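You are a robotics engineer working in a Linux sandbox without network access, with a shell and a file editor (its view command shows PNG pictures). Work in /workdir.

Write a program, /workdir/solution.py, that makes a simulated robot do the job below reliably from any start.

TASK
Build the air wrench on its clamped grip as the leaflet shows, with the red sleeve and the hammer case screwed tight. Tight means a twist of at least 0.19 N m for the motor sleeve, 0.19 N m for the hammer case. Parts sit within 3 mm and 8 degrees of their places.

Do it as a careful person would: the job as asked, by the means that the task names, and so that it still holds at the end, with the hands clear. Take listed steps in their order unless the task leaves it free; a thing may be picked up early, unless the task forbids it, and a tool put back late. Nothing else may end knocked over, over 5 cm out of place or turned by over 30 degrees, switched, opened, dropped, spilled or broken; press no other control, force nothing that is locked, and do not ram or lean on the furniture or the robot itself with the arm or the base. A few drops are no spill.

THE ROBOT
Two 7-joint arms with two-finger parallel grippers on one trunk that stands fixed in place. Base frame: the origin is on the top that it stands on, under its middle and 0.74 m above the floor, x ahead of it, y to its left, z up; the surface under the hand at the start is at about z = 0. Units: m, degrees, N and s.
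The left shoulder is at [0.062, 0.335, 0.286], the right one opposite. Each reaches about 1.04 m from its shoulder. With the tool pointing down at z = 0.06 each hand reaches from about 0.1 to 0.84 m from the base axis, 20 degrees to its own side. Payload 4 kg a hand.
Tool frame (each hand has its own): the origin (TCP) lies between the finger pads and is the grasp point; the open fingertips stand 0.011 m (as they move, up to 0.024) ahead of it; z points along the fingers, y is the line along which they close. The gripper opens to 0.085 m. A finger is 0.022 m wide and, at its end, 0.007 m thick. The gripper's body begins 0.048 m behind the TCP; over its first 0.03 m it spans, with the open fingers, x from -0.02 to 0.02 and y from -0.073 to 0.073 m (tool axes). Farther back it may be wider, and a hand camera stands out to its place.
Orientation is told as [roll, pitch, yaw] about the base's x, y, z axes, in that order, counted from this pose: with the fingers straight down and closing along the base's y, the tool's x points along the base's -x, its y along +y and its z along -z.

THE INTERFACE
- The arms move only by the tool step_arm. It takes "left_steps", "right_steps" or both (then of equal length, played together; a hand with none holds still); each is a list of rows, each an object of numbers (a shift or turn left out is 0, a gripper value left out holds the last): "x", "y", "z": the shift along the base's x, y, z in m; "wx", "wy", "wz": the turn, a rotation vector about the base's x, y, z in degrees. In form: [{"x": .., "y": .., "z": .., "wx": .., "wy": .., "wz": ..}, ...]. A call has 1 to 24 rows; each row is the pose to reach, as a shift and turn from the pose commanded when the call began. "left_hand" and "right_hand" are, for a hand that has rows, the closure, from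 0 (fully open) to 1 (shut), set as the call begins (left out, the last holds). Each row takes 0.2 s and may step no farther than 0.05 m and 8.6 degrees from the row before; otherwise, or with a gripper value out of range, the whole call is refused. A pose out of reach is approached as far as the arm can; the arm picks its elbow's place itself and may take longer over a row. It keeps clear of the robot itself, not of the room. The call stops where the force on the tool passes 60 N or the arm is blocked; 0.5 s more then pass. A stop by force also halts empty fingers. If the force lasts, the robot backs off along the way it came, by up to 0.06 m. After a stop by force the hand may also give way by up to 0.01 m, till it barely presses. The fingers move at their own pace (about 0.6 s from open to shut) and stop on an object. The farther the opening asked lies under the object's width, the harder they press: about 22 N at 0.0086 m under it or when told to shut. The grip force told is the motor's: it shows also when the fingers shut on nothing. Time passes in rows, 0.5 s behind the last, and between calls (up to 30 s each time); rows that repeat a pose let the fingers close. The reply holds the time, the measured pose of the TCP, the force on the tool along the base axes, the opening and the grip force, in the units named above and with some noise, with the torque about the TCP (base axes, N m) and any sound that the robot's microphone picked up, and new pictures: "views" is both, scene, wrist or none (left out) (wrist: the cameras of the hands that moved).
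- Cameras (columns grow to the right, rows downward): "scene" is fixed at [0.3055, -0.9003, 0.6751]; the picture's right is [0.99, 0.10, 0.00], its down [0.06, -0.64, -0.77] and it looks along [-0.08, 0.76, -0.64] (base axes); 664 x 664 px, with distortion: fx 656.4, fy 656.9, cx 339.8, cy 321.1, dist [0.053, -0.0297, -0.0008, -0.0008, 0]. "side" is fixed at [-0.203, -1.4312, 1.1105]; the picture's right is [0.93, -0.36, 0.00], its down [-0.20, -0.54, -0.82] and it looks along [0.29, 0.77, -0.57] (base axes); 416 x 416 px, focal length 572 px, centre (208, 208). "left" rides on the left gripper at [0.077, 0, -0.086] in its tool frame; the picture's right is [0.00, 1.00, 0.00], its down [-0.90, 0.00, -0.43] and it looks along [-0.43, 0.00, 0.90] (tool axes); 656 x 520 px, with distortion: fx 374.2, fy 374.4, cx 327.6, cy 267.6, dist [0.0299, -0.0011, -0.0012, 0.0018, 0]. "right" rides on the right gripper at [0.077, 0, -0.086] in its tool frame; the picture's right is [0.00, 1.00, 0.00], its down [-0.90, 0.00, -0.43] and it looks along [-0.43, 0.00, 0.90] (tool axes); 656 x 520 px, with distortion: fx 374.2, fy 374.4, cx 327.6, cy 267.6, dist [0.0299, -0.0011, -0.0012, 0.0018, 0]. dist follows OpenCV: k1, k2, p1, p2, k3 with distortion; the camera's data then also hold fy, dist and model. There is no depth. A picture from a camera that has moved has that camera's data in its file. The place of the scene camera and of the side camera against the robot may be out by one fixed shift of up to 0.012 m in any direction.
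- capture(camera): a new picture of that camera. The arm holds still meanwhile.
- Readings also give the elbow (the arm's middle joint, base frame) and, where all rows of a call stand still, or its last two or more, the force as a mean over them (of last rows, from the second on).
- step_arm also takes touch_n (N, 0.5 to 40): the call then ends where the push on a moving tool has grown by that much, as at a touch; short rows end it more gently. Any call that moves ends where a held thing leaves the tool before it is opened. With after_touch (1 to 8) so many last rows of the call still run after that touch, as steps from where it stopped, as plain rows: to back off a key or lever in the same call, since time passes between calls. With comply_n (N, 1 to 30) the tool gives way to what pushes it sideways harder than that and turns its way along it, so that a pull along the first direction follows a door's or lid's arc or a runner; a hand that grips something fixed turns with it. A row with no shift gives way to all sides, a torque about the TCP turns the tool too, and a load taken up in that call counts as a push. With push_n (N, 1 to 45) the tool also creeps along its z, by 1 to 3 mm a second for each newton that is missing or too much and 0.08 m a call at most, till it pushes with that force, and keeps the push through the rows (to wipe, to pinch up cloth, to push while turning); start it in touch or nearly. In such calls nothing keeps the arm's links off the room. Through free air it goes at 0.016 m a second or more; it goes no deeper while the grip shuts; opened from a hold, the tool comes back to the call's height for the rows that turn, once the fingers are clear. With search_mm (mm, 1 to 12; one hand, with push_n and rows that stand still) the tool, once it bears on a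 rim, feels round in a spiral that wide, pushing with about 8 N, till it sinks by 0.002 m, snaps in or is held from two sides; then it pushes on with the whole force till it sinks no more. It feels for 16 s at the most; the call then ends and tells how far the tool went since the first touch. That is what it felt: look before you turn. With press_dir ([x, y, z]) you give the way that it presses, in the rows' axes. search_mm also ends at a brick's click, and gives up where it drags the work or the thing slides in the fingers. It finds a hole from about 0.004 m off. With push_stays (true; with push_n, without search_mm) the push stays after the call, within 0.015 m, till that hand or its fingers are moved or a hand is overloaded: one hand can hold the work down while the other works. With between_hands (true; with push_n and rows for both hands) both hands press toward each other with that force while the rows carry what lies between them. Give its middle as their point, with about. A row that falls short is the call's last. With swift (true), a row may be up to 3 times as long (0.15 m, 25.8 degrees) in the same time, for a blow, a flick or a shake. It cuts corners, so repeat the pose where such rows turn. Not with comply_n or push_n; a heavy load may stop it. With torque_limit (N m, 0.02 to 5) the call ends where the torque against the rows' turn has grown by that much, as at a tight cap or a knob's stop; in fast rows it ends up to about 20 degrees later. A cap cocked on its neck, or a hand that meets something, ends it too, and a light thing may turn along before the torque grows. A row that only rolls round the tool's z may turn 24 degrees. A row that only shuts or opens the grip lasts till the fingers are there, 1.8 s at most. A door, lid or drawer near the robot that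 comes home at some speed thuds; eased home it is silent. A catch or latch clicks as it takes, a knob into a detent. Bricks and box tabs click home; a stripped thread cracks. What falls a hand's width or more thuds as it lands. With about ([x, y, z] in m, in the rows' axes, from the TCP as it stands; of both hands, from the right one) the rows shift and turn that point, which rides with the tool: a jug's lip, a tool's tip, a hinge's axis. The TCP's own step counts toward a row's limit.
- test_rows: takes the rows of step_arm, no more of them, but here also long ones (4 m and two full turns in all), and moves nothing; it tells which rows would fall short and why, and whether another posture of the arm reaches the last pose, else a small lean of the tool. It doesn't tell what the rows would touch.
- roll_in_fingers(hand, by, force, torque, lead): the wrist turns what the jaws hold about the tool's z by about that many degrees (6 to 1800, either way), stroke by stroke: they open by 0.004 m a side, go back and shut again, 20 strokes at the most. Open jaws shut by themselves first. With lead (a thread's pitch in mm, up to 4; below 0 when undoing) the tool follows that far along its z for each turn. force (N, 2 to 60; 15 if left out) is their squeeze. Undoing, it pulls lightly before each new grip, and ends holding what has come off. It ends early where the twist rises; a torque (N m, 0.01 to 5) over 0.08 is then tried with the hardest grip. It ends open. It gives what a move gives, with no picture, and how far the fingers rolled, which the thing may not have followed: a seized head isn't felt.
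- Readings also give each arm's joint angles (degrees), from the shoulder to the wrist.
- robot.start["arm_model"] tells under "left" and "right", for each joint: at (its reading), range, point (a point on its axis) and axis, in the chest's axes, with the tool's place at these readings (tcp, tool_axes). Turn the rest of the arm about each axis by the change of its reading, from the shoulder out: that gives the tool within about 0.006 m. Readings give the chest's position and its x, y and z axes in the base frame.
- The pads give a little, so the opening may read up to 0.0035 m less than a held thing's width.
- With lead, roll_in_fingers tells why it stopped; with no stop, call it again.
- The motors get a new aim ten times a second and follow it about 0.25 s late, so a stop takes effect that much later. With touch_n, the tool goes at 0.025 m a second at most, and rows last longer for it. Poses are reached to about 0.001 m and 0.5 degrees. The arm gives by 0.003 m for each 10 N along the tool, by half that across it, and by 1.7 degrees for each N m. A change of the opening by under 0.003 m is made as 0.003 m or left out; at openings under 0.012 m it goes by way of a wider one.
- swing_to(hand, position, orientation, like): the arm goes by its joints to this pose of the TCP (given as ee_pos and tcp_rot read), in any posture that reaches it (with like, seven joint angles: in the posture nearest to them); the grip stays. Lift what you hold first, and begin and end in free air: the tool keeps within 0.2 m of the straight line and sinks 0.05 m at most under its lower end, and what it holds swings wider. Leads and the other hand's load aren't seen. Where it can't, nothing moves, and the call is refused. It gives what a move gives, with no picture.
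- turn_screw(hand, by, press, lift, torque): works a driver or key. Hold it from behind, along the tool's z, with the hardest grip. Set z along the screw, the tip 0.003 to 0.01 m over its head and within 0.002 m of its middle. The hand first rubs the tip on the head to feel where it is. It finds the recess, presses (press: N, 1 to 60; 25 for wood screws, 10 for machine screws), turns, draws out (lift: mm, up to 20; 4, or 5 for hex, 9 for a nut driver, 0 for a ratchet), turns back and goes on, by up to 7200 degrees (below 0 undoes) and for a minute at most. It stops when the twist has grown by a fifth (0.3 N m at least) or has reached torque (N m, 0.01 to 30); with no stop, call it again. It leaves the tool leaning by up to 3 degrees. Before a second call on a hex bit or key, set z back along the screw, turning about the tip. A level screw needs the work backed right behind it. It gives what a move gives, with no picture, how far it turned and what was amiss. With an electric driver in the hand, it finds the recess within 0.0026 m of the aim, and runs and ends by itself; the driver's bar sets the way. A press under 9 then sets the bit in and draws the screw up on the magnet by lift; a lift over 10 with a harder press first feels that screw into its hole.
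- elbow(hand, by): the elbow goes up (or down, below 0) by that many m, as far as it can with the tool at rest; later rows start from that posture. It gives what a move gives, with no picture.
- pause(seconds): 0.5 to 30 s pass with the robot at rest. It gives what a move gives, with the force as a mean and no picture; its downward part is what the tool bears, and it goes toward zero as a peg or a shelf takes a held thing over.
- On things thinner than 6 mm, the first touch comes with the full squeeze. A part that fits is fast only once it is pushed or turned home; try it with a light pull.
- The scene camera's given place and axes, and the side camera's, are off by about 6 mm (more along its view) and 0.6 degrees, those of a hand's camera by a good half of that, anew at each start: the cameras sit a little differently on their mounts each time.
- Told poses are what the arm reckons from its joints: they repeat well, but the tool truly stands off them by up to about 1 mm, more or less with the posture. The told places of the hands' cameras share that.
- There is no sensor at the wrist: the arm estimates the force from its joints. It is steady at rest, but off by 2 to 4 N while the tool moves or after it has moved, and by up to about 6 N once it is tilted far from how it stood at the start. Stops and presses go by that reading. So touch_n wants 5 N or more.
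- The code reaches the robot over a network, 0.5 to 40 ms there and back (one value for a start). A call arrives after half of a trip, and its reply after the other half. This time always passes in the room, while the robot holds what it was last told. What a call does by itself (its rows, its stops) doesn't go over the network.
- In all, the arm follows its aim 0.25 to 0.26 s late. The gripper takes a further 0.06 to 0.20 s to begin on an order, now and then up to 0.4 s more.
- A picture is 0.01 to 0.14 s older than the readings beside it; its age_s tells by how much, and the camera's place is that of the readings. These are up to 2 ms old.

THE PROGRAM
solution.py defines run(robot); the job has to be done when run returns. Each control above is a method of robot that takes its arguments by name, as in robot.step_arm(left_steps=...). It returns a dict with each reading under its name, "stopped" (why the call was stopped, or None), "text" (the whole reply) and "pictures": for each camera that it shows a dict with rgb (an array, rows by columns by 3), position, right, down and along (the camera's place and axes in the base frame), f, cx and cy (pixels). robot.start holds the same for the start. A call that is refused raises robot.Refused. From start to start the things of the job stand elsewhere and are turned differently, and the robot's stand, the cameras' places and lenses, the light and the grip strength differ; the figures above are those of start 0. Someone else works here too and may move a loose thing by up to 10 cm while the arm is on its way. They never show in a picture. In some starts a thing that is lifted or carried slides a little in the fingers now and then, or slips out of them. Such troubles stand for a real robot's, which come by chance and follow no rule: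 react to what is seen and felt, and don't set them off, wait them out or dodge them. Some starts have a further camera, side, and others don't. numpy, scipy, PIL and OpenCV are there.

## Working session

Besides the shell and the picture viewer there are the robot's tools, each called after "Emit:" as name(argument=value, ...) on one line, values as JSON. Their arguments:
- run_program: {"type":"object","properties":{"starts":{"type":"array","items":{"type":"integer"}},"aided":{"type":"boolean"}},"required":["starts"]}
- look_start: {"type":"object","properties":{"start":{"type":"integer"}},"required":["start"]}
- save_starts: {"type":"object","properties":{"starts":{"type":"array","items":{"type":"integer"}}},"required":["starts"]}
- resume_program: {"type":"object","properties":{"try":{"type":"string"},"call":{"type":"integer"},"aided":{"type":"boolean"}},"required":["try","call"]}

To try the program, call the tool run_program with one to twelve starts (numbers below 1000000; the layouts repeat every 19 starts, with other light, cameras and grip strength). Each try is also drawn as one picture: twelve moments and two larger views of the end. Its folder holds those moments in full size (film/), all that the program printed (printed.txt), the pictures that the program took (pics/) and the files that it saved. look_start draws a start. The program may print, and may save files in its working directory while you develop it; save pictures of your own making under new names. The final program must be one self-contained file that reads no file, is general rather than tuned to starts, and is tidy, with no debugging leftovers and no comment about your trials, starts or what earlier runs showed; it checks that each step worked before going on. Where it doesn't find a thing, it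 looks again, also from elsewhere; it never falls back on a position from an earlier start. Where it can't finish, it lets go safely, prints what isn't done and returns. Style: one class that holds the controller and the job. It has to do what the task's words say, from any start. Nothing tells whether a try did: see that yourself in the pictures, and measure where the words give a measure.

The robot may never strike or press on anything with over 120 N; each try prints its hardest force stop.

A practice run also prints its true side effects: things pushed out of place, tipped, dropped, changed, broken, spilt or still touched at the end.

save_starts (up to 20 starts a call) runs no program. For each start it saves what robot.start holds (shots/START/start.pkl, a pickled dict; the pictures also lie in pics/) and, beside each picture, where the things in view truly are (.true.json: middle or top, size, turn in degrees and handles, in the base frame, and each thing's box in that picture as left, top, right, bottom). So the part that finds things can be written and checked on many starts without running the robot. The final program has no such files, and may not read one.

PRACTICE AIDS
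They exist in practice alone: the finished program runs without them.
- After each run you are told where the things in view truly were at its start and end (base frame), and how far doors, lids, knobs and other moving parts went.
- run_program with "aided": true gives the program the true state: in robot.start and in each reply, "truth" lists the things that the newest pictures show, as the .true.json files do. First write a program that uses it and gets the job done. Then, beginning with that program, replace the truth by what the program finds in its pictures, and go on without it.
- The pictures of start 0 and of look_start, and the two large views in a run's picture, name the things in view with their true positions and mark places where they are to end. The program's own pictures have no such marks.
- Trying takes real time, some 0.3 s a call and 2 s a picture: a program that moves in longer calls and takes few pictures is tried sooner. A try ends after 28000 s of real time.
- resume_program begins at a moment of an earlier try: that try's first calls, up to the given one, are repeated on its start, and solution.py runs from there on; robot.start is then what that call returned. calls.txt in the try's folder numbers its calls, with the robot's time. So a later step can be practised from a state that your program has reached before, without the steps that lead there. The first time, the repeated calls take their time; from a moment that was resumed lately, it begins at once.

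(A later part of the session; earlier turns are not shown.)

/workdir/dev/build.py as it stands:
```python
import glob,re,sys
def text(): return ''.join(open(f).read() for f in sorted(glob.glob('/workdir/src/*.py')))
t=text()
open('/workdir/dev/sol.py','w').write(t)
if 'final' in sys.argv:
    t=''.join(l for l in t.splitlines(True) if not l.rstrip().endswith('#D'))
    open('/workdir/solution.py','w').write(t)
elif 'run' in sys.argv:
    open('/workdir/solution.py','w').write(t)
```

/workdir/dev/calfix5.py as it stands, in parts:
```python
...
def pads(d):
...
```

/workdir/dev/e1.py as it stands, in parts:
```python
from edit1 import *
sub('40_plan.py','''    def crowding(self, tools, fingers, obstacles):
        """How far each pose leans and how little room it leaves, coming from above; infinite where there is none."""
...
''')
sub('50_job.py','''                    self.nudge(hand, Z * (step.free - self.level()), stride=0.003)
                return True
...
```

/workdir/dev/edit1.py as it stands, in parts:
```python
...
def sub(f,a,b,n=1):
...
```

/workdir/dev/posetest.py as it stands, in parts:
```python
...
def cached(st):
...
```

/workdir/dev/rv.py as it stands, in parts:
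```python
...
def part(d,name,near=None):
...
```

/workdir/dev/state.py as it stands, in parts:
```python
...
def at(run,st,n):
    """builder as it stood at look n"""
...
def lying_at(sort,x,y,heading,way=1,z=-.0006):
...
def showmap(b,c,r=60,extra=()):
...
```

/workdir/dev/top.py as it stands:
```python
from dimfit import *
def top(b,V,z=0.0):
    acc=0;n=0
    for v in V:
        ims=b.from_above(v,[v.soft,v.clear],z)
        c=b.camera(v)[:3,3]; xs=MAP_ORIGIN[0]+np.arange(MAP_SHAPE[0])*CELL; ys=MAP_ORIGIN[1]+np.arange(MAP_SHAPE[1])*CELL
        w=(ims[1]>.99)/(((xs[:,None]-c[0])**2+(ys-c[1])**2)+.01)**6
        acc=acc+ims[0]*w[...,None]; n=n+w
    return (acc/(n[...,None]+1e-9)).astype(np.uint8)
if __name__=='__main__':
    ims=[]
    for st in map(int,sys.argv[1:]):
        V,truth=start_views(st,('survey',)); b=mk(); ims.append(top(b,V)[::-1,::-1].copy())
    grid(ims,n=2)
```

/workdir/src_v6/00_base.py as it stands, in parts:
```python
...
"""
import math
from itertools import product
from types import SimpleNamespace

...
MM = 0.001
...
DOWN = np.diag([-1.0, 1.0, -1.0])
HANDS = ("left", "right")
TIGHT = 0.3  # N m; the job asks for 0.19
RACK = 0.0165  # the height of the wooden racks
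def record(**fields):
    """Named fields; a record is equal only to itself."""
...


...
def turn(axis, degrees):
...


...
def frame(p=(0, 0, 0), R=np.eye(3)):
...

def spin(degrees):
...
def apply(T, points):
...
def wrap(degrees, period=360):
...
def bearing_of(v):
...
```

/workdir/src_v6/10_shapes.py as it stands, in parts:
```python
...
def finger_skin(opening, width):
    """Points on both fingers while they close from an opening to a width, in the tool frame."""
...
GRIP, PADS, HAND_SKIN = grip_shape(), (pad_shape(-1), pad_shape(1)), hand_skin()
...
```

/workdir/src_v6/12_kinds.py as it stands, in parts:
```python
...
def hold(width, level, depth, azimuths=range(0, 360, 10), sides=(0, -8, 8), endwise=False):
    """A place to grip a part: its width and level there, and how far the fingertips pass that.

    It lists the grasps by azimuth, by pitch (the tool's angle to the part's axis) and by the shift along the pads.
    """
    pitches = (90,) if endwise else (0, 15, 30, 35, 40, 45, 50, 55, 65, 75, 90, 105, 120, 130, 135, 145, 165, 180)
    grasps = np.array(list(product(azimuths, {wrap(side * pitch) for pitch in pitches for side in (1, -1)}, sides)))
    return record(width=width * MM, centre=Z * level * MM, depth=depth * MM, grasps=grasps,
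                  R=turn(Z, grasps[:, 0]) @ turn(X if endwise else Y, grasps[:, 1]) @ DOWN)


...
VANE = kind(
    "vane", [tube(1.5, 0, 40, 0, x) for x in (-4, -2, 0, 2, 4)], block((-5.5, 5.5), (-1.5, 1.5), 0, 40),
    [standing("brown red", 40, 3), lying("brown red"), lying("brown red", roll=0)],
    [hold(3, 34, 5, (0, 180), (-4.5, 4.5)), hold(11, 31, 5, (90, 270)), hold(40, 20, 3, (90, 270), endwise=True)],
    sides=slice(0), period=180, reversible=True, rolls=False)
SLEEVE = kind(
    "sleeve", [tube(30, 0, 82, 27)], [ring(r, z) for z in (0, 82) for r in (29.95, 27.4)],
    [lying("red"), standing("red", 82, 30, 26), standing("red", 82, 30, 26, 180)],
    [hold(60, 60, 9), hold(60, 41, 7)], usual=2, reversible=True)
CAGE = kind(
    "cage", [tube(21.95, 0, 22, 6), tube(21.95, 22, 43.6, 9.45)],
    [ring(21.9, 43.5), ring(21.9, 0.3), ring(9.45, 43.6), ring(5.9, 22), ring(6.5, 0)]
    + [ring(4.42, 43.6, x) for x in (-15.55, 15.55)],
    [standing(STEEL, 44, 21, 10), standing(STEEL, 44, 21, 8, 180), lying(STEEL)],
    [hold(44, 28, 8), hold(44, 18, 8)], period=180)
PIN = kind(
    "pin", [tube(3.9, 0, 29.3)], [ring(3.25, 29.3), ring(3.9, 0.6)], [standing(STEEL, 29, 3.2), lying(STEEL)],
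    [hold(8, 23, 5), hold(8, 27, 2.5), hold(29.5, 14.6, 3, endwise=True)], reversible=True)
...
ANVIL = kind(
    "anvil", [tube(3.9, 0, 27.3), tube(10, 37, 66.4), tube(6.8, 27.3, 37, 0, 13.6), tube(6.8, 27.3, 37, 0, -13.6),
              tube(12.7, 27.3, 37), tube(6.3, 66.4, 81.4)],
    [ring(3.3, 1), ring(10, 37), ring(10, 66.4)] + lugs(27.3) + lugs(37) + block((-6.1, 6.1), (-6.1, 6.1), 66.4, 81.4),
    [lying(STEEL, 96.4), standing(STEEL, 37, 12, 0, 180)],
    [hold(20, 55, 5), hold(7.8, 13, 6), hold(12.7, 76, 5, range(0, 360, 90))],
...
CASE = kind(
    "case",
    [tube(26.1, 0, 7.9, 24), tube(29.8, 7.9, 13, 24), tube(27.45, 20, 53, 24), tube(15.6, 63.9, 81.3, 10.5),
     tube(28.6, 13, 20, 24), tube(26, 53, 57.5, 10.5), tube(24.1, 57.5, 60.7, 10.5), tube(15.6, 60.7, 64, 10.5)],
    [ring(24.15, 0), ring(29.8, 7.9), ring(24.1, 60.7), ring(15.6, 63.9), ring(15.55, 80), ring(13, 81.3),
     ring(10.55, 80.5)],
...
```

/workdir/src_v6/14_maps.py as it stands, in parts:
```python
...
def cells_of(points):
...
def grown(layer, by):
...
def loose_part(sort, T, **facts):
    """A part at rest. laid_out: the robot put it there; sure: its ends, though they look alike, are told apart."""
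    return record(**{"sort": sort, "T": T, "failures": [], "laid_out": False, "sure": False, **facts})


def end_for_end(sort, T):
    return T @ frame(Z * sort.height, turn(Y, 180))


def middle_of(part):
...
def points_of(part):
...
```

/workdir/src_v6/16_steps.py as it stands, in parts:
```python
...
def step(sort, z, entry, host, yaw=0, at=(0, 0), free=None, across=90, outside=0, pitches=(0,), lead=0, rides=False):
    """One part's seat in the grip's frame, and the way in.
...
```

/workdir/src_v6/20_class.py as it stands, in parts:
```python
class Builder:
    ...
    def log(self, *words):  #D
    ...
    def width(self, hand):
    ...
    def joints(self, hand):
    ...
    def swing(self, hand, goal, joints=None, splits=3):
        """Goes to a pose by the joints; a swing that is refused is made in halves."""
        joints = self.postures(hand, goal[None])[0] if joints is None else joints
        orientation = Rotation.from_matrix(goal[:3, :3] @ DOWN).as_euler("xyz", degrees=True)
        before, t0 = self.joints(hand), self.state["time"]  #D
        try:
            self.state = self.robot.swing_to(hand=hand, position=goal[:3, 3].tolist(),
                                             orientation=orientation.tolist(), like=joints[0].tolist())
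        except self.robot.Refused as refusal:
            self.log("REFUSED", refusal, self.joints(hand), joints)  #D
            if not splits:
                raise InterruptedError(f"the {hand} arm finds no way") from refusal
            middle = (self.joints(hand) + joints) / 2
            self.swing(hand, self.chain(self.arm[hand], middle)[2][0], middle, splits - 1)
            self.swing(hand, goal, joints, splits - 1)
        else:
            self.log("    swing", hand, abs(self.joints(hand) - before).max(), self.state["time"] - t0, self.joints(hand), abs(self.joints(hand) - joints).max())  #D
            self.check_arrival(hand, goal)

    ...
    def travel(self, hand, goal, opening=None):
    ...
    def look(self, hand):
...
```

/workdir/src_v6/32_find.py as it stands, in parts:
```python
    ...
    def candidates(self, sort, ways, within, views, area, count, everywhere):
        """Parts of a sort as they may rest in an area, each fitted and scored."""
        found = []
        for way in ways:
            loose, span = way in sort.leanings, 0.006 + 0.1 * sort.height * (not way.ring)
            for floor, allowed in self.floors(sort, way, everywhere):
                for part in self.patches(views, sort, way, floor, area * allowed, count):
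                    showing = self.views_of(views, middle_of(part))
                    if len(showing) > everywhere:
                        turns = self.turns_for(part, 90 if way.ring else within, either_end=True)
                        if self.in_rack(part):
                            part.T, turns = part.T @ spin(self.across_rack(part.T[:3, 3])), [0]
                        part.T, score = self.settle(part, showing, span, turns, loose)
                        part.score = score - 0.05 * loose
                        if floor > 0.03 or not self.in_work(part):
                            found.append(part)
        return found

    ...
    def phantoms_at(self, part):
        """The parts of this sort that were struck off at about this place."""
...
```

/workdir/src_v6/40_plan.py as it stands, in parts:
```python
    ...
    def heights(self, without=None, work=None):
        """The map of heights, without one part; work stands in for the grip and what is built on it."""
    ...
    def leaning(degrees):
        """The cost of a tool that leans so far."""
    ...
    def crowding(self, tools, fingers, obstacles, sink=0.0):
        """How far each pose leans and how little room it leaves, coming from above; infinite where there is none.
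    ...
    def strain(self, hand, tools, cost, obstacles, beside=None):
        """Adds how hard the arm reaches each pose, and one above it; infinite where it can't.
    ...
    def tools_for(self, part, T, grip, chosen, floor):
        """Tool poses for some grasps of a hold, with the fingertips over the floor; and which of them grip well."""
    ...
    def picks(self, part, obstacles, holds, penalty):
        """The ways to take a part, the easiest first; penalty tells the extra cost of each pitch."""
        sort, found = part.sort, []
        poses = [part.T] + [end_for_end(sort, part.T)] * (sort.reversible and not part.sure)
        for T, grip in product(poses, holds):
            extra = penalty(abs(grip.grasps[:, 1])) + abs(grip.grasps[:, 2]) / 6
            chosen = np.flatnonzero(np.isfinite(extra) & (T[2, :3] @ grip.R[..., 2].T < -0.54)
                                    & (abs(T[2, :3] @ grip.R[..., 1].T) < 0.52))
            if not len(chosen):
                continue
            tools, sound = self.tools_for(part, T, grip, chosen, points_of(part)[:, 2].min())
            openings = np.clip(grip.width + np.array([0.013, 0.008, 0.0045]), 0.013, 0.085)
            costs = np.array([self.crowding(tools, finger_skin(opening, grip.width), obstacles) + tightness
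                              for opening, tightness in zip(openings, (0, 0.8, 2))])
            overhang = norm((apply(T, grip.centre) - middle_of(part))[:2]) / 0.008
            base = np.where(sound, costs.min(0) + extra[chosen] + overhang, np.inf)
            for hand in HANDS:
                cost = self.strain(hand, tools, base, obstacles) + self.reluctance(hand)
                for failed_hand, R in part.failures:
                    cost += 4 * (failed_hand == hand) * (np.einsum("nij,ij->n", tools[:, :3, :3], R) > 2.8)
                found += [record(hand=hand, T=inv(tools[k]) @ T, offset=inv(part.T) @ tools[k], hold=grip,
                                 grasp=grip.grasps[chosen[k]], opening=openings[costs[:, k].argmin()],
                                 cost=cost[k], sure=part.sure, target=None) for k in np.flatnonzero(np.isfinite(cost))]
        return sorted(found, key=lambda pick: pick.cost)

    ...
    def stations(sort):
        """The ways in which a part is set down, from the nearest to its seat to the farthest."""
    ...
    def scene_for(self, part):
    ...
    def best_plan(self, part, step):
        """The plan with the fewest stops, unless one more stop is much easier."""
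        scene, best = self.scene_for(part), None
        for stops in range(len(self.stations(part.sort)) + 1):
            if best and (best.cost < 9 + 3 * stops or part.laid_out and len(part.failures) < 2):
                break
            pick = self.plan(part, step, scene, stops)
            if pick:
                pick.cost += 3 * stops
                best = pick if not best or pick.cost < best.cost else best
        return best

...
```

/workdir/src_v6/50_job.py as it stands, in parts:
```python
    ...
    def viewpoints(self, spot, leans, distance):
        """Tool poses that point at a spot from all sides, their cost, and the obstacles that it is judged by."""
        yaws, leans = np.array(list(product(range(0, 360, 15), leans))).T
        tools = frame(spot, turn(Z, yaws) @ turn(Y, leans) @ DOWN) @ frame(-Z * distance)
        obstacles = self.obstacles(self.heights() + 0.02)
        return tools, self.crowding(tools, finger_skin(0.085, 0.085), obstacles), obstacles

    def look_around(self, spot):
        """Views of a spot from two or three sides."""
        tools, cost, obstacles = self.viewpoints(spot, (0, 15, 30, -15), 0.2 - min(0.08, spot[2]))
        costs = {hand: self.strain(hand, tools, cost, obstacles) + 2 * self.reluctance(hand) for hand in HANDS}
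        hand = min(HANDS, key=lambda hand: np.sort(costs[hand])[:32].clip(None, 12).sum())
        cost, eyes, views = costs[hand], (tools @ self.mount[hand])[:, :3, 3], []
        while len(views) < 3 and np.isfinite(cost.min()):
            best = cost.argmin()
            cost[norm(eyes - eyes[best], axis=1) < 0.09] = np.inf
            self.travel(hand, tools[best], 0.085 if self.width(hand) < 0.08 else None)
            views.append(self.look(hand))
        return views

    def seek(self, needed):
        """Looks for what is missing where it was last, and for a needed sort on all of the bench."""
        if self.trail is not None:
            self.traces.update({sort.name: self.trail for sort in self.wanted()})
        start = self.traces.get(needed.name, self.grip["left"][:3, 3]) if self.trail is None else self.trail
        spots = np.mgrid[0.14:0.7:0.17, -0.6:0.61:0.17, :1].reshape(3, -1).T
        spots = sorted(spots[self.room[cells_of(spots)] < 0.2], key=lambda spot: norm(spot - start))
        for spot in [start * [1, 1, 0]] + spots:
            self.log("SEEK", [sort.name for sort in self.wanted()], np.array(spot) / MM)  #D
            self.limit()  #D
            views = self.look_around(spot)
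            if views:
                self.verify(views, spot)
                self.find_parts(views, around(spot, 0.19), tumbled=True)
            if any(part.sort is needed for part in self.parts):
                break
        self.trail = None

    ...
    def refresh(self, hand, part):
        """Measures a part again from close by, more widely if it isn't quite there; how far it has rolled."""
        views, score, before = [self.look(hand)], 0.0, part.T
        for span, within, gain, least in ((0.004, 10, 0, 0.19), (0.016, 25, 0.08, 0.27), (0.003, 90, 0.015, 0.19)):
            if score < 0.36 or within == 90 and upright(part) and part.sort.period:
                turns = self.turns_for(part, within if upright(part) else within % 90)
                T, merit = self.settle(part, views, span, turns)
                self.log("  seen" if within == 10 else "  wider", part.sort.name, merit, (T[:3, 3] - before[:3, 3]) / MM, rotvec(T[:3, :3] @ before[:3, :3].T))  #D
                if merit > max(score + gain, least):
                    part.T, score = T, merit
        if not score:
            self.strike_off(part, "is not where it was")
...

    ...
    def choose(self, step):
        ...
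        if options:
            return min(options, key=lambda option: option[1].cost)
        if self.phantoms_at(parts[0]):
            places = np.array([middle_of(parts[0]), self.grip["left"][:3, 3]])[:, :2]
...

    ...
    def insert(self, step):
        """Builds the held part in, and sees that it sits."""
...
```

```bash
cd /workdir/dev; cat > /tmp/e.py <<'EOF'
import sys; sys.path.insert(0,'/workdir/dev')
from edit1 import *
sub('00_base.py','TIGHT = 0.3 ','TIGHT = 0.5 ')
sub('12_kinds.py','''    It lists the grasps by azimuth, by pitch (the tool's angle to the part's axis) and by the shift along the pads.
    """
    pitches = (90,) if endwise else (0, 15, 30, 35, 40, 45, 50, 55, 65, 75, 90, 105, 120, 130, 135, 145, 165, 180)
    grasps = np.array(list(product(azimuths, {wrap(side * pitch) for pitch in pitches for side in (1, -1)}, sides)))
    return record(width=width * MM, centre=Z * level * MM, depth=depth * MM, grasps=grasps,
                  R=turn(Z, grasps[:, 0]) @ turn(X if endwise else Y, grasps[:, 1]) @ DOWN)
''','''    It lists the grasps by azimuth, by pitch (the tool's angle to the part's axis), by the shift along the pads,
    and by the slant at which the jaws take a slim part by its ends.
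    """
    pitches = (90,) if endwise else (0, 15, 30, 35, 40, 45, 50, 55, 65, 75, 90, 105, 120, 130, 135, 145, 165, 180)
    pitches = {wrap(side * pitch) for pitch in pitches for side in (1, -1)}
    grasps = np.array(list(product(azimuths, pitches, sides, (0, -30, 30) if endwise and width > 25 else (0,))))
    R = turn(Z, grasps[:, 0]) @ turn(X if endwise else Y, grasps[:, 1]) @ DOWN @ turn(Z, grasps[:, 3])
    return record(width=width * MM, centre=Z * level * MM, depth=depth * MM, grasps=grasps, R=R)
''')
sub('12_kinds.py','''    [hold(3, 34, 5, (0, 180), (-4.5, 4.5)), hold(11, 31, 5, (90, 270)), hold(40, 20, 3, (90, 270), endwise=True)],
''','''    [hold(3, 34, 5, (0, 180), (-4.5, 4.5)), hold(11, 31, 5, (90, 270)),
     hold(40, 20, 3, range(0, 360, 90), endwise=True)],
''')
sub('40_plan.py',"abs(grip.grasps[:, 2]) / 6\n","abs(grip.grasps[:, 2]) / 6 + abs(grip.grasps[:, 3]) / 10\n")
sub('50_job.py','''        for span, within, gain, least in ((0.004, 10, 0, 0.19), (0.016, 25, 0.08, 0.27), (0.003, 90, 0.015, 0.19)):
''','''        faint = 0.11 if self.phantoms_at(part) else 0.19
        for span, within, gain, least in ((0.004, 10, 0, faint), (0.016, 25, 0.08, 0.27), (0.003, 90, 0.015, 0.19)):
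''')
sub('50_job.py','''        """Measures a part again from close by, more widely if it isn't quite there; how far it has rolled."""
''','''        """Measures a part again from close by, more widely if it isn't quite there; how far it has rolled.

        Of a part that was struck off and then found here again, a faint likeness will do.
        """
''')
sub('20_class.py','''        except self.robot.Refused as refusal:
            self.log("REFUSED", refusal, self.joints(hand), joints)  #D
            if not splits:
                raise InterruptedError(f"the {hand} arm finds no way") from refusal
''','''        except self.robot.Refused:
            self.log("REFUSED", self.joints(hand), joints)  #D
            if not splits:
                raise
''')
sub('50_job.py','''            self.travel(hand, tools[best], 0.085 if self.width(hand) < 0.08 else None)
            views.append(self.look(hand))
        return views
''','''            with suppress(self.robot.Refused):
                self.travel(hand, tools[best], 0.085 if self.width(hand) < 0.08 else None)
                views.append(self.look(hand))
        return views
''')
sub('00_base.py','import math\n','import math\nfrom contextlib import suppress\n')
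sub('14_maps.py','''    """A part at rest. laid_out: the robot put it there; sure: its ends, though they look alike, are told apart."""
    return record(**{"sort": sort, "T": T, "failures": [], "laid_out": False, "sure": False, **facts})
''','''    """A part at rest.

    laid_out: the robot put it there; sure: its ends, though they look alike, are told apart;
    doubt: the cost of going for a part that the pictures bear out poorly.
    """
    return record(**{"sort": sort, "T": T, "failures": [], "laid_out": False, "sure": False, "doubt": 0, **facts})
''')
sub('32_find.py','''                        part.score = score - 0.05 * loose
''','''                        part.score = score - 0.05 * loose
                        part.doubt = 40 * max(0, 0.33 - part.score) * everywhere
''')
sub('50_job.py','key=lambda option: option[1].cost)\n        if self.phantoms_at','key=lambda option: option[0].doubt + option[1].cost)\n        if self.phantoms_at')
sub('40_plan.py','''        for stops in range(len(self.stations(part.sort)) + 1):
            if best and (best.cost < 9 + 3 * stops or part.laid_out and len(part.failures) < 2):
''','''        easy = (0, 7 if step.pitches == (0,) else 12, 15, 18)
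        for stops in range(len(self.stations(part.sort)) + 1):
            if best and (best.cost < easy[stops] or part.laid_out and len(part.failures) < 2):
''')
sub('50_job.py','''        """Tool poses that point at a spot from all sides, their cost, and the obstacles that it is judged by."""
        yaws, leans = np.array(list(product(range(0, 360, 15), leans))).T
        tools = frame(spot, turn(Z, yaws) @ turn(Y, leans) @ DOWN) @ frame(-Z * distance)
        obstacles = self.obstacles(self.heights() + 0.02)
        return tools, self.crowding(tools, finger_skin(0.085, 0.085), obstacles), obstacles
''','''        """Tool poses that point at a spot from all sides, their cost, and the obstacles that it is judged by.

        None of them reaches out to the left of what the survey shows.
        """
        yaws, leans = np.array(list(product(range(0, 360, 15), leans))).T
        tools = frame(spot, turn(Z, yaws) @ turn(Y, leans) @ DOWN) @ frame(-Z * distance)
        obstacles = self.obstacles(self.heights() + 0.02)
        cost = self.crowding(tools, finger_skin(0.085, 0.085), obstacles)
        return tools, np.where(apply(tools, HAND_SKIN)[..., 1].max(1) < 0.57, cost, np.inf), obstacles
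''')
sub('50_job.py','-0.6:0.61:0.17','-0.6:0.43:0.17')
EOF
python3 /tmp/e.py && python3 build.py && cat > /tmp/t1.py <<'EOF'
import sys; sys.path.insert(0,'/workdir/dev')
from state import *
import time
for (run,st,n,sort,x,y,h,way) in ((18,1017,73,VANE,323.8,237.8,94,1),(18,1000,131,PIN,513.3,186.9,71,1)):
    b,d=at(run,st,n); b.parts=[p for p in b.parts if not (p.sort is sort and norm(middle_of(p)[:2]-np.array([x,y])*MM)<0.015)]
    p=lying_at(sort,x,y,h,way); b.parts.append(p); s=next(s for s in b.steps if not s.done and s.sort is sort)
    t0=time.time(); k=b.best_plan(p,s)
    print(st,time.time()-t0,k and (k.hand,k.hold.width,k.grasp,k.cost,k.opening,k.target and (middle_of(k.target),k.target.T[2,2])))
EOF
python3 /tmp/t1.py
```

```text
1017 0.4185009002685547 ('right', 0.04, array([  0., -90.,   0.,   0.]), np.float64(6.603615290540758), np.float64(0.053), (array([0.24, 0.2 , 0.  ]), np.float64(2.2204460492503123e-16)))
1000 0.4945108890533447 None
```

```bash
cd /workdir/dev; (python3 plantest.py 0 1 2 3 4 5 > /tmp/p1.txt 2>&1 &) ; python3 plantest.py 6 7 8 9 10 11 > /tmp/p2.txt 2>&1; sleep 20; cat /tmp/p1.txt /tmp/p2.txt
```

```text
0 10s 9s [] || | allo l w52 p-15 s0 5.2>0 | cage l w44 p0 s8 4.7 | pin l w8 p15 s0 5.9>0 | anvi l w20 p-50 s0 11.2 | case r w54 p50 s0 11.7>0
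1 11s 9s [] || | slee r w60 p-55 s0 14.5>0 | anvi l w20 p-90 s0 6.4>96 | anvi l w20 p50 s0 11.1 | case l w55 p-120 s0 12.5>94 | case l w54 p50 s0 11.7>0
2 11s 9s [] || | bear r w28 p-15 s0 6.2>0 | slee l w60 p-45 s0 10.9>0 | anvi r w7 p105 s0 9.2>96 | anvi l w20 p50 s0 11.0 | case r w54 p-50 s0 12.6>0
3 8s 9s [] || | slee l w60 p-50 s0 9.9>0 | anvi r w20 p-130 s0 12.2>96 | anvi r w20 p55 s0 11.2 | case r w54 p50 s0 11.6>0
4 13s 10s [] || | allo r w52 p15 s-8 7.2>0 | slee r w60 p45 s0 10.8>0 | pin r w8 p0 s0 3.9 | anvi l w20 p-90 s0 5.9>96 | anvi r w20 p-45 s0 10.3 | case r w54 p-90 s0 7.5>94 | case r w54 p-50 s0 10.5>0
5 13s 11s [] | spri l w16 p0 s-8 2.0>0 || | vane l w3 p-15 s4 6.0>0 | bear l w28 p-30 s0 8.9>0 | slee l w60 p-50 s0 10.3>0 | pin r w8 p-30 s0 8.0>0 | anvi l w20 p-45 s0 11.5 | case l w54 p-45 s0 11.7>0
6 11s 9s [] | slee r w60 p-55 s8 14.5>0 | spri l w16 p0 s8 2.5>0 || | pin l w8 p0 s8 3.3 | anvi r w7 p105 s0 7.6>96 | anvi r w20 p-45 s0 11.8 | case r w54 p-105 s0 8.3>94 | case l w54 p50 s0 11.7>0
7 11s 9s [] | pin r w8 p0 s0 1.3>0 || | allo l w52 p-30 s0 8.7>0 | slee l w60 p-55 s0 10.2>0 | anvi r w20 p90 s0 6.5>96 | anvi r w20 p-50 s0 11.3 | case l w54 p-55 s0 14.2>0
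8 9s 8s [] || | bear l w28 p0 s8 4.0 | slee r w60 p55 s0 10.6>0 | anvi l w20 p90 s0 6.3>96 | anvi l w20 p55 s0 11.1 | case r w54 p50 s0 11.6>0
9 11s 9s [] | bush r w18 p0 s8 2.1>0 || | bron l w52 p-30 s0 8.4>0 | roto r w12 p-30 s0 7.9>0 | slee l w60 p-50 s0 12.2>0 | anvi r w20 p-90 s0 5.8>96 | anvi l w20 p55 s0 11.7 | case r w54 p45 s0 12.2>0
10 14s 9s [] | slee r w60 p55 s-8 19.0>0 || | allo r w52 p-15 s0 8.6>0 | bear r w28 p-15 s0 5.6>0 | pin l w8 p15 s0 4.9>0 | anvi l w20 p90 s0 6.1>96 | anvi r w20 p50 s0 12.4 | case l w54 p-40 s0 10.8>0
11 9s 9s [] || | cyli r w52 p-15 s0 8.1>0 | slee l w60 p-50 s0 10.8>0 | anvi r w20 p-105 s0 6.4>96 | anvi r w20 p-45 s0 11.6 | case r w54 p-50 s0 11.5>0
```

```bash
cd /workdir/dev; sed -i 's/easy = (0, 7 if/easy = (0, 12 if/' sol.py; (python3 plantest.py 0 1 2 3 4 5 > /tmp/p1.txt 2>&1 &) ; python3 plantest.py 6 7 8 9 10 11 > /tmp/p2.txt 2>&1; sleep 15; cat /tmp/p1.txt /tmp/p2.txt | sed 's/| \(slee\|anvi\|case\)[^|]*//g'; python3 build.py
```

```text
0 11s 10s [] || | allo l w52 p-15 s0 5.2>0 | cage l w44 p0 s8 4.7 | pin l w8 p15 s0 5.9>0 
1 11s 10s [] || 
2 11s 10s [] || | bear r w28 p-15 s0 6.2>0 
3 8s 9s [] || 
4 11s 9s [] || | allo r w52 p15 s-8 7.2>0 | pin r w8 p0 s0 3.9 
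5 11s 10s [] | spri l w16 p0 s-8 2.0>0 || | vane r w3 p0 s-4 8.8 | bear l w28 p-30 s0 8.9>0 | pin r w8 p-30 s0 8.0>0 
6 12s 10s [] | spri l w16 p0 s8 2.5>0 || | pin l w8 p0 s8 3.3 
7 12s 9s [] | pin r w8 p0 s0 1.3>0 || | allo l w52 p-30 s0 8.7>0 
8 10s 10s [] || | bear l w28 p0 s8 4.0 
9 9s 10s [] | bush r w18 p0 s8 2.1>0 || | bron l w52 p-30 s0 8.4>0 | roto l w12 p0 s8 10.7 
10 12s 8s [] || | allo r w52 p-15 s0 8.6>0 | bear r w28 p-15 s0 5.6>0 | pin l w8 p15 s0 4.9>0 
11 7s 8s [] || | cyli r w52 p0 s8 11.0 
```

```bash
cd /workdir/dev; cat > /tmp/t2.py <<'EOF'
import sys; sys.path.insert(0,'/workdir/dev')
from state import *
b,d=at(18,1000,131); sort=PIN; x,y,h=513.3,186.9,71
print([(p.sort.name,np.round(middle_of(p)/MM)) for p in b.parts])
b.parts=[p for p in b.parts if not (p.sort is sort and norm(middle_of(p)[:2]-np.array([x,y])*MM)<0.015)]
p=lying_at(sort,x,y,h,1); b.parts.append(p)
sc=b.scene_for(p)
for g in PIN.holds:
    P=b.picks(p,sc.bench,[g],lambda pitch:0*pitch); print(g.width,len(P),[(k.grasp,k.cost) for k in P[:3]])
showmap(b,(x,y))
EOF
python3 /tmp/t2.py
```

```text
[('case', array([ 559., -170.,   28.])), ('anvil', array([510., -66.,  12.])), ('bush', array([375., 224.,   5.])), ('spring', array([315., 235.,   8.]))]
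0.008 0 []
0.008 0 []
0.029500000000000002 0 []
```

View /workdir/my/a.png

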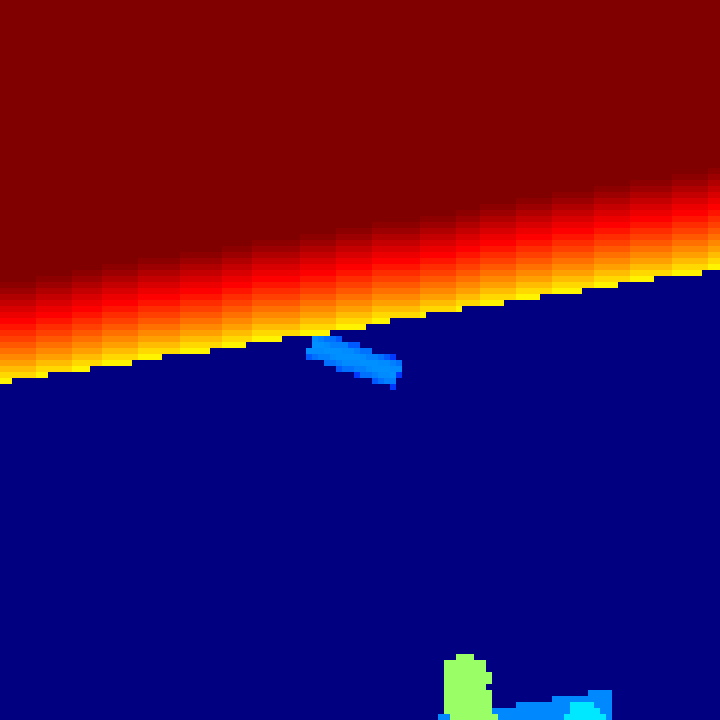

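```bash
cd /workdir/dev; cat >> /tmp/t2.py <<'EOF'
g=PIN.holds[2]; T=p.T
chosen=np.flatnonzero((T[2, :3] @ g.R[..., 2].T < -0.54) & (abs(T[2, :3] @ g.R[..., 1].T) < 0.52))
tools,sound=b.tools_for(p,T,g,chosen,points_of(p)[:,2].min())
for op in (0.0425,0.034):
  c=b.crowding(tools,finger_skin(op,g.width),sc.bench)
  s=b.strain('left',tools,c,sc.bench)
  for k in range(len(chosen)):
    if g.grasps[chosen[k]][3] and abs(tools[k,2,2])>0.97:
        pl=apply(tools[k],finger_skin(op,g.width)); hp=apply(tools[k],HAND_SKIN)
        print(op,g.grasps[chosen[k]],sound[k],c[k],s[k],(pl[:,2]<sc.bench.maps[0][cells_of(pl)]).sum(),(hp[:,2]<sc.bench.maps[5][cells_of(hp)]+.003).sum(), round(bearing_of(tools[k,:3,1])))
EOF
python3 /tmp/t2.py | tail -n +5 | head -80
```

```text
0.0425 [  0. -90.   0. -30.] True inf inf 99 87 -79
0.0425 [  0. -90.   0.  30.] True inf inf 296 67 -139
0.0425 [  0. -90.  -8. -30.] True inf inf 4 60 -79
0.0425 [  0. -90.  -8.  30.] True inf inf 270 50 -139
0.0425 [  0. -90.   8. -30.] True inf inf 251 123 -79
0.0425 [  0. -90.   8.  30.] True inf inf 309 82 -139
0.0425 [ 10. -90.   0. -30.] False inf inf 113 180 -79
0.0425 [ 10. -90.   0.  30.] False inf inf 307 161 -139
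0.0425 [ 10. -90.  -8. -30.] True inf inf 24 140 -79
0.0425 [ 10. -90.  -8.  30.] True inf inf 289 146 -139
0.0425 [ 10. -90.   8. -30.] False inf inf 266 230 -79
0.0425 [ 10. -90.   8.  30.] False inf inf 314 187 -139
0.0425 [170.  90.   0. -30.] False inf inf 45 0 101
0.0425 [170.  90.   0.  30.] False inf inf 268 15 41
0.0425 [170.  90.  -8. -30.] True inf inf 175 4 101
0.0425 [170.  90.  -8.  30.] True inf inf 288 18 41
0.0425 [170.  90.   8. -30.] False 2.582659185407315 4.595738978392632 0 0 101
0.0425 [170.  90.   8.  30.] False inf inf 223 8 41
0.0425 [180.  90.   0. -30.] True inf inf 99 15 101
0.0425 [180.  90.   0.  30.] True inf inf 296 43 41
0.0425 [180.  90.  -8. -30.] True inf inf 251 31 101
0.0425 [180.  90.  -8.  30.] True inf inf 309 51 41
0.0425 [180.  90.   8. -30.] True inf inf 4 4 101
0.0425 [180.  90.   8.  30.] True inf inf 270 34 41
0.0425 [190.  90.   0. -30.] False inf inf 113 60 101
0.0425 [190.  90.   0.  30.] False inf inf 307 86 41
0.0425 [190.  90.  -8. -30.] False inf inf 266 106 101
0.0425 [190.  90.  -8.  30.] False inf inf 314 101 41
0.0425 [190.  90.   8. -30.] True inf inf 24 31 101
0.0425 [190.  90.   8.  30.] True inf inf 289 76 41
0.0425 [350. -90.   0. -30.] False inf inf 45 34 -79
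0.0425 [350. -90.   0.  30.] False inf inf 268 15 -139
0.0425 [350. -90.  -8. -30.] False inf inf 0 25 -79
0.0425 [350. -90.  -8.  30.] False inf inf 223 8 -139
0.0425 [350. -90.   8. -30.] True inf inf 175 41 -79
0.0425 [350. -90.   8.  30.] True inf inf 288 19 -139
0.034 [  0. -90.   0. -30.] True inf inf 92 87 -79
0.034 [  0. -90.   0.  30.] True inf inf 280 67 -139
0.034 [  0. -90.  -8. -30.] True inf inf 3 60 -79
0.034 [  0. -90.  -8.  30.] True inf inf 233 50 -139
0.034 [  0. -90.   8. -30.] True inf inf 249 123 -79
0.034 [  0. -90.   8.  30.] True inf inf 304 82 -139
0.034 [ 10. -90.   0. -30.] False inf inf 116 180 -79
0.034 [ 10. -90.   0.  30.] False inf inf 293 161 -139
0.034 [ 10. -90.  -8. -30.] True inf inf 24 140 -79
0.034 [ 10. -90.  -8.  30.] True inf inf 260 146 -139
0.034 [ 10. -90.   8. -30.] False inf inf 270 230 -79
0.034 [ 10. -90.   8.  30.] False inf inf 311 187 -139
0.034 [170.  90.   0. -30.] False inf inf 46 0 101
0.034 [170.  90.   0.  30.] False inf inf 233 15 41
0.034 [170.  90.  -8. -30.] True inf inf 174 4 101
0.034 [170.  90.  -8.  30.] True inf inf 271 18 41
0.034 [170.  90.   8. -30.] False 2.582659185407315 4.595738978392632 0 0 101
0.034 [170.  90.   8.  30.] False inf inf 176 8 41
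0.034 [180.  90.   0. -30.] True inf inf 92 15 101
0.034 [180.  90.   0.  30.] True inf inf 280 43 41
0.034 [180.  90.  -8. -30.] True inf inf 249 31 101
0.034 [180.  90.  -8.  30.] True inf inf 304 51 41
0.034 [180.  90.   8. -30.] True inf inf 3 4 101
0.034 [180.  90.   8.  30.] True inf inf 233 34 41
0.034 [190.  90.   0. -30.] False inf inf 116 60 101
0.034 [190.  90.   0.  30.] False inf inf 293 86 41
0.034 [190.  90.  -8. -30.] False inf inf 270 106 101
0.034 [190.  90.  -8.  30.] False inf inf 311 101 41
0.034 [190.  90.   8. -30.] True inf inf 24 31 101
0.034 [190.  90.   8.  30.] True inf inf 260 76 41
0.034 [350. -90.   0. -30.] False inf inf 46 34 -79
0.034 [350. -90.   0.  30.] False inf inf 233 15 -139
0.034 [350. -90.  -8. -30.] False inf inf 0 25 -79
0.034 [350. -90.  -8.  30.] False inf inf 176 8 -139
0.034 [350. -90.   8. -30.] True inf inf 174 41 -79
0.034 [350. -90.   8.  30.] True inf inf 271 19 -139
```

```bash
cd /workdir/dev; cat > /tmp/t3.py <<'EOF'
import sys; sys.path.insert(0,'/workdir/dev')
from posetest import *
rng=random.Random(2)
for sort,way in ((PIN,1),(VANE,1),(VANE,2)):
  res=[]
  for n in range(60):
    b=cached(rng.choice((0,3,6))); b.parts=[p for p in b.parts if p.sort in (CASE,ANVIL,SLEEVE,CAGE)]
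    H0=b.heights(); H=grown(H0,0.002); H2=grown(H0,0.006)
    while True:
        T=frame([rng.uniform(.2,.56),rng.uniform(-.35,.35),b.bench])@spin(rng.uniform(0,360))@sort.ways[way].T
        p=loose_part(sort,T); c=cells_of(points_of(p))
        if H[c].max()==0 and H2[c].max()>0: break
    b.parts.append(p); sc=b.scene_for(p)
    P=b.picks(p,sc.bench,sort.holds,lambda pitch:b.leaning(abs(pitch-90)))
    res.append((any(k.grasp[3]==0 for k in P),bool(P),bool(P) and P[0].grasp[3]!=0))
  print(sort.name,way,np.mean(res,0),flush=True)
EOF
python3 /tmp/t3.py
```

```text
pin 1 [0.97 0.98 0.05]
vane 1 [0.87 0.92 0.12]
vane 2 [0.78 0.87 0.2 ]
```

```bash
cd /workdir/dev; cat > /tmp/e.py <<'EOF'
import sys; sys.path.insert(0,'/workdir/dev')
from edit1 import *
sub('40_plan.py',"abs(grip.grasps[:, 3]) / 10\n","abs(grip.grasps[:, 3]) / 5\n            if '_start11' in __import__('os').getcwd(): extra = extra - abs(grip.grasps[:, 3]) / 3 * (not part.failures)  #D\n")
EOF
python3 /tmp/e.py; python3 build.py run; (timeout 500 python3 dry.py 0 2>&1 | tail -15)
```

```text
Trying again: the thread doesn't take the sleeve
Trying again: the thread doesn't take the sleeve
0 True 97 looks 16s ["MISHAP the thread doesn'", "MISHAP the thread doesn'", '  watch 6.26455869548744']
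[3, 3, 3, 3, 3]
```

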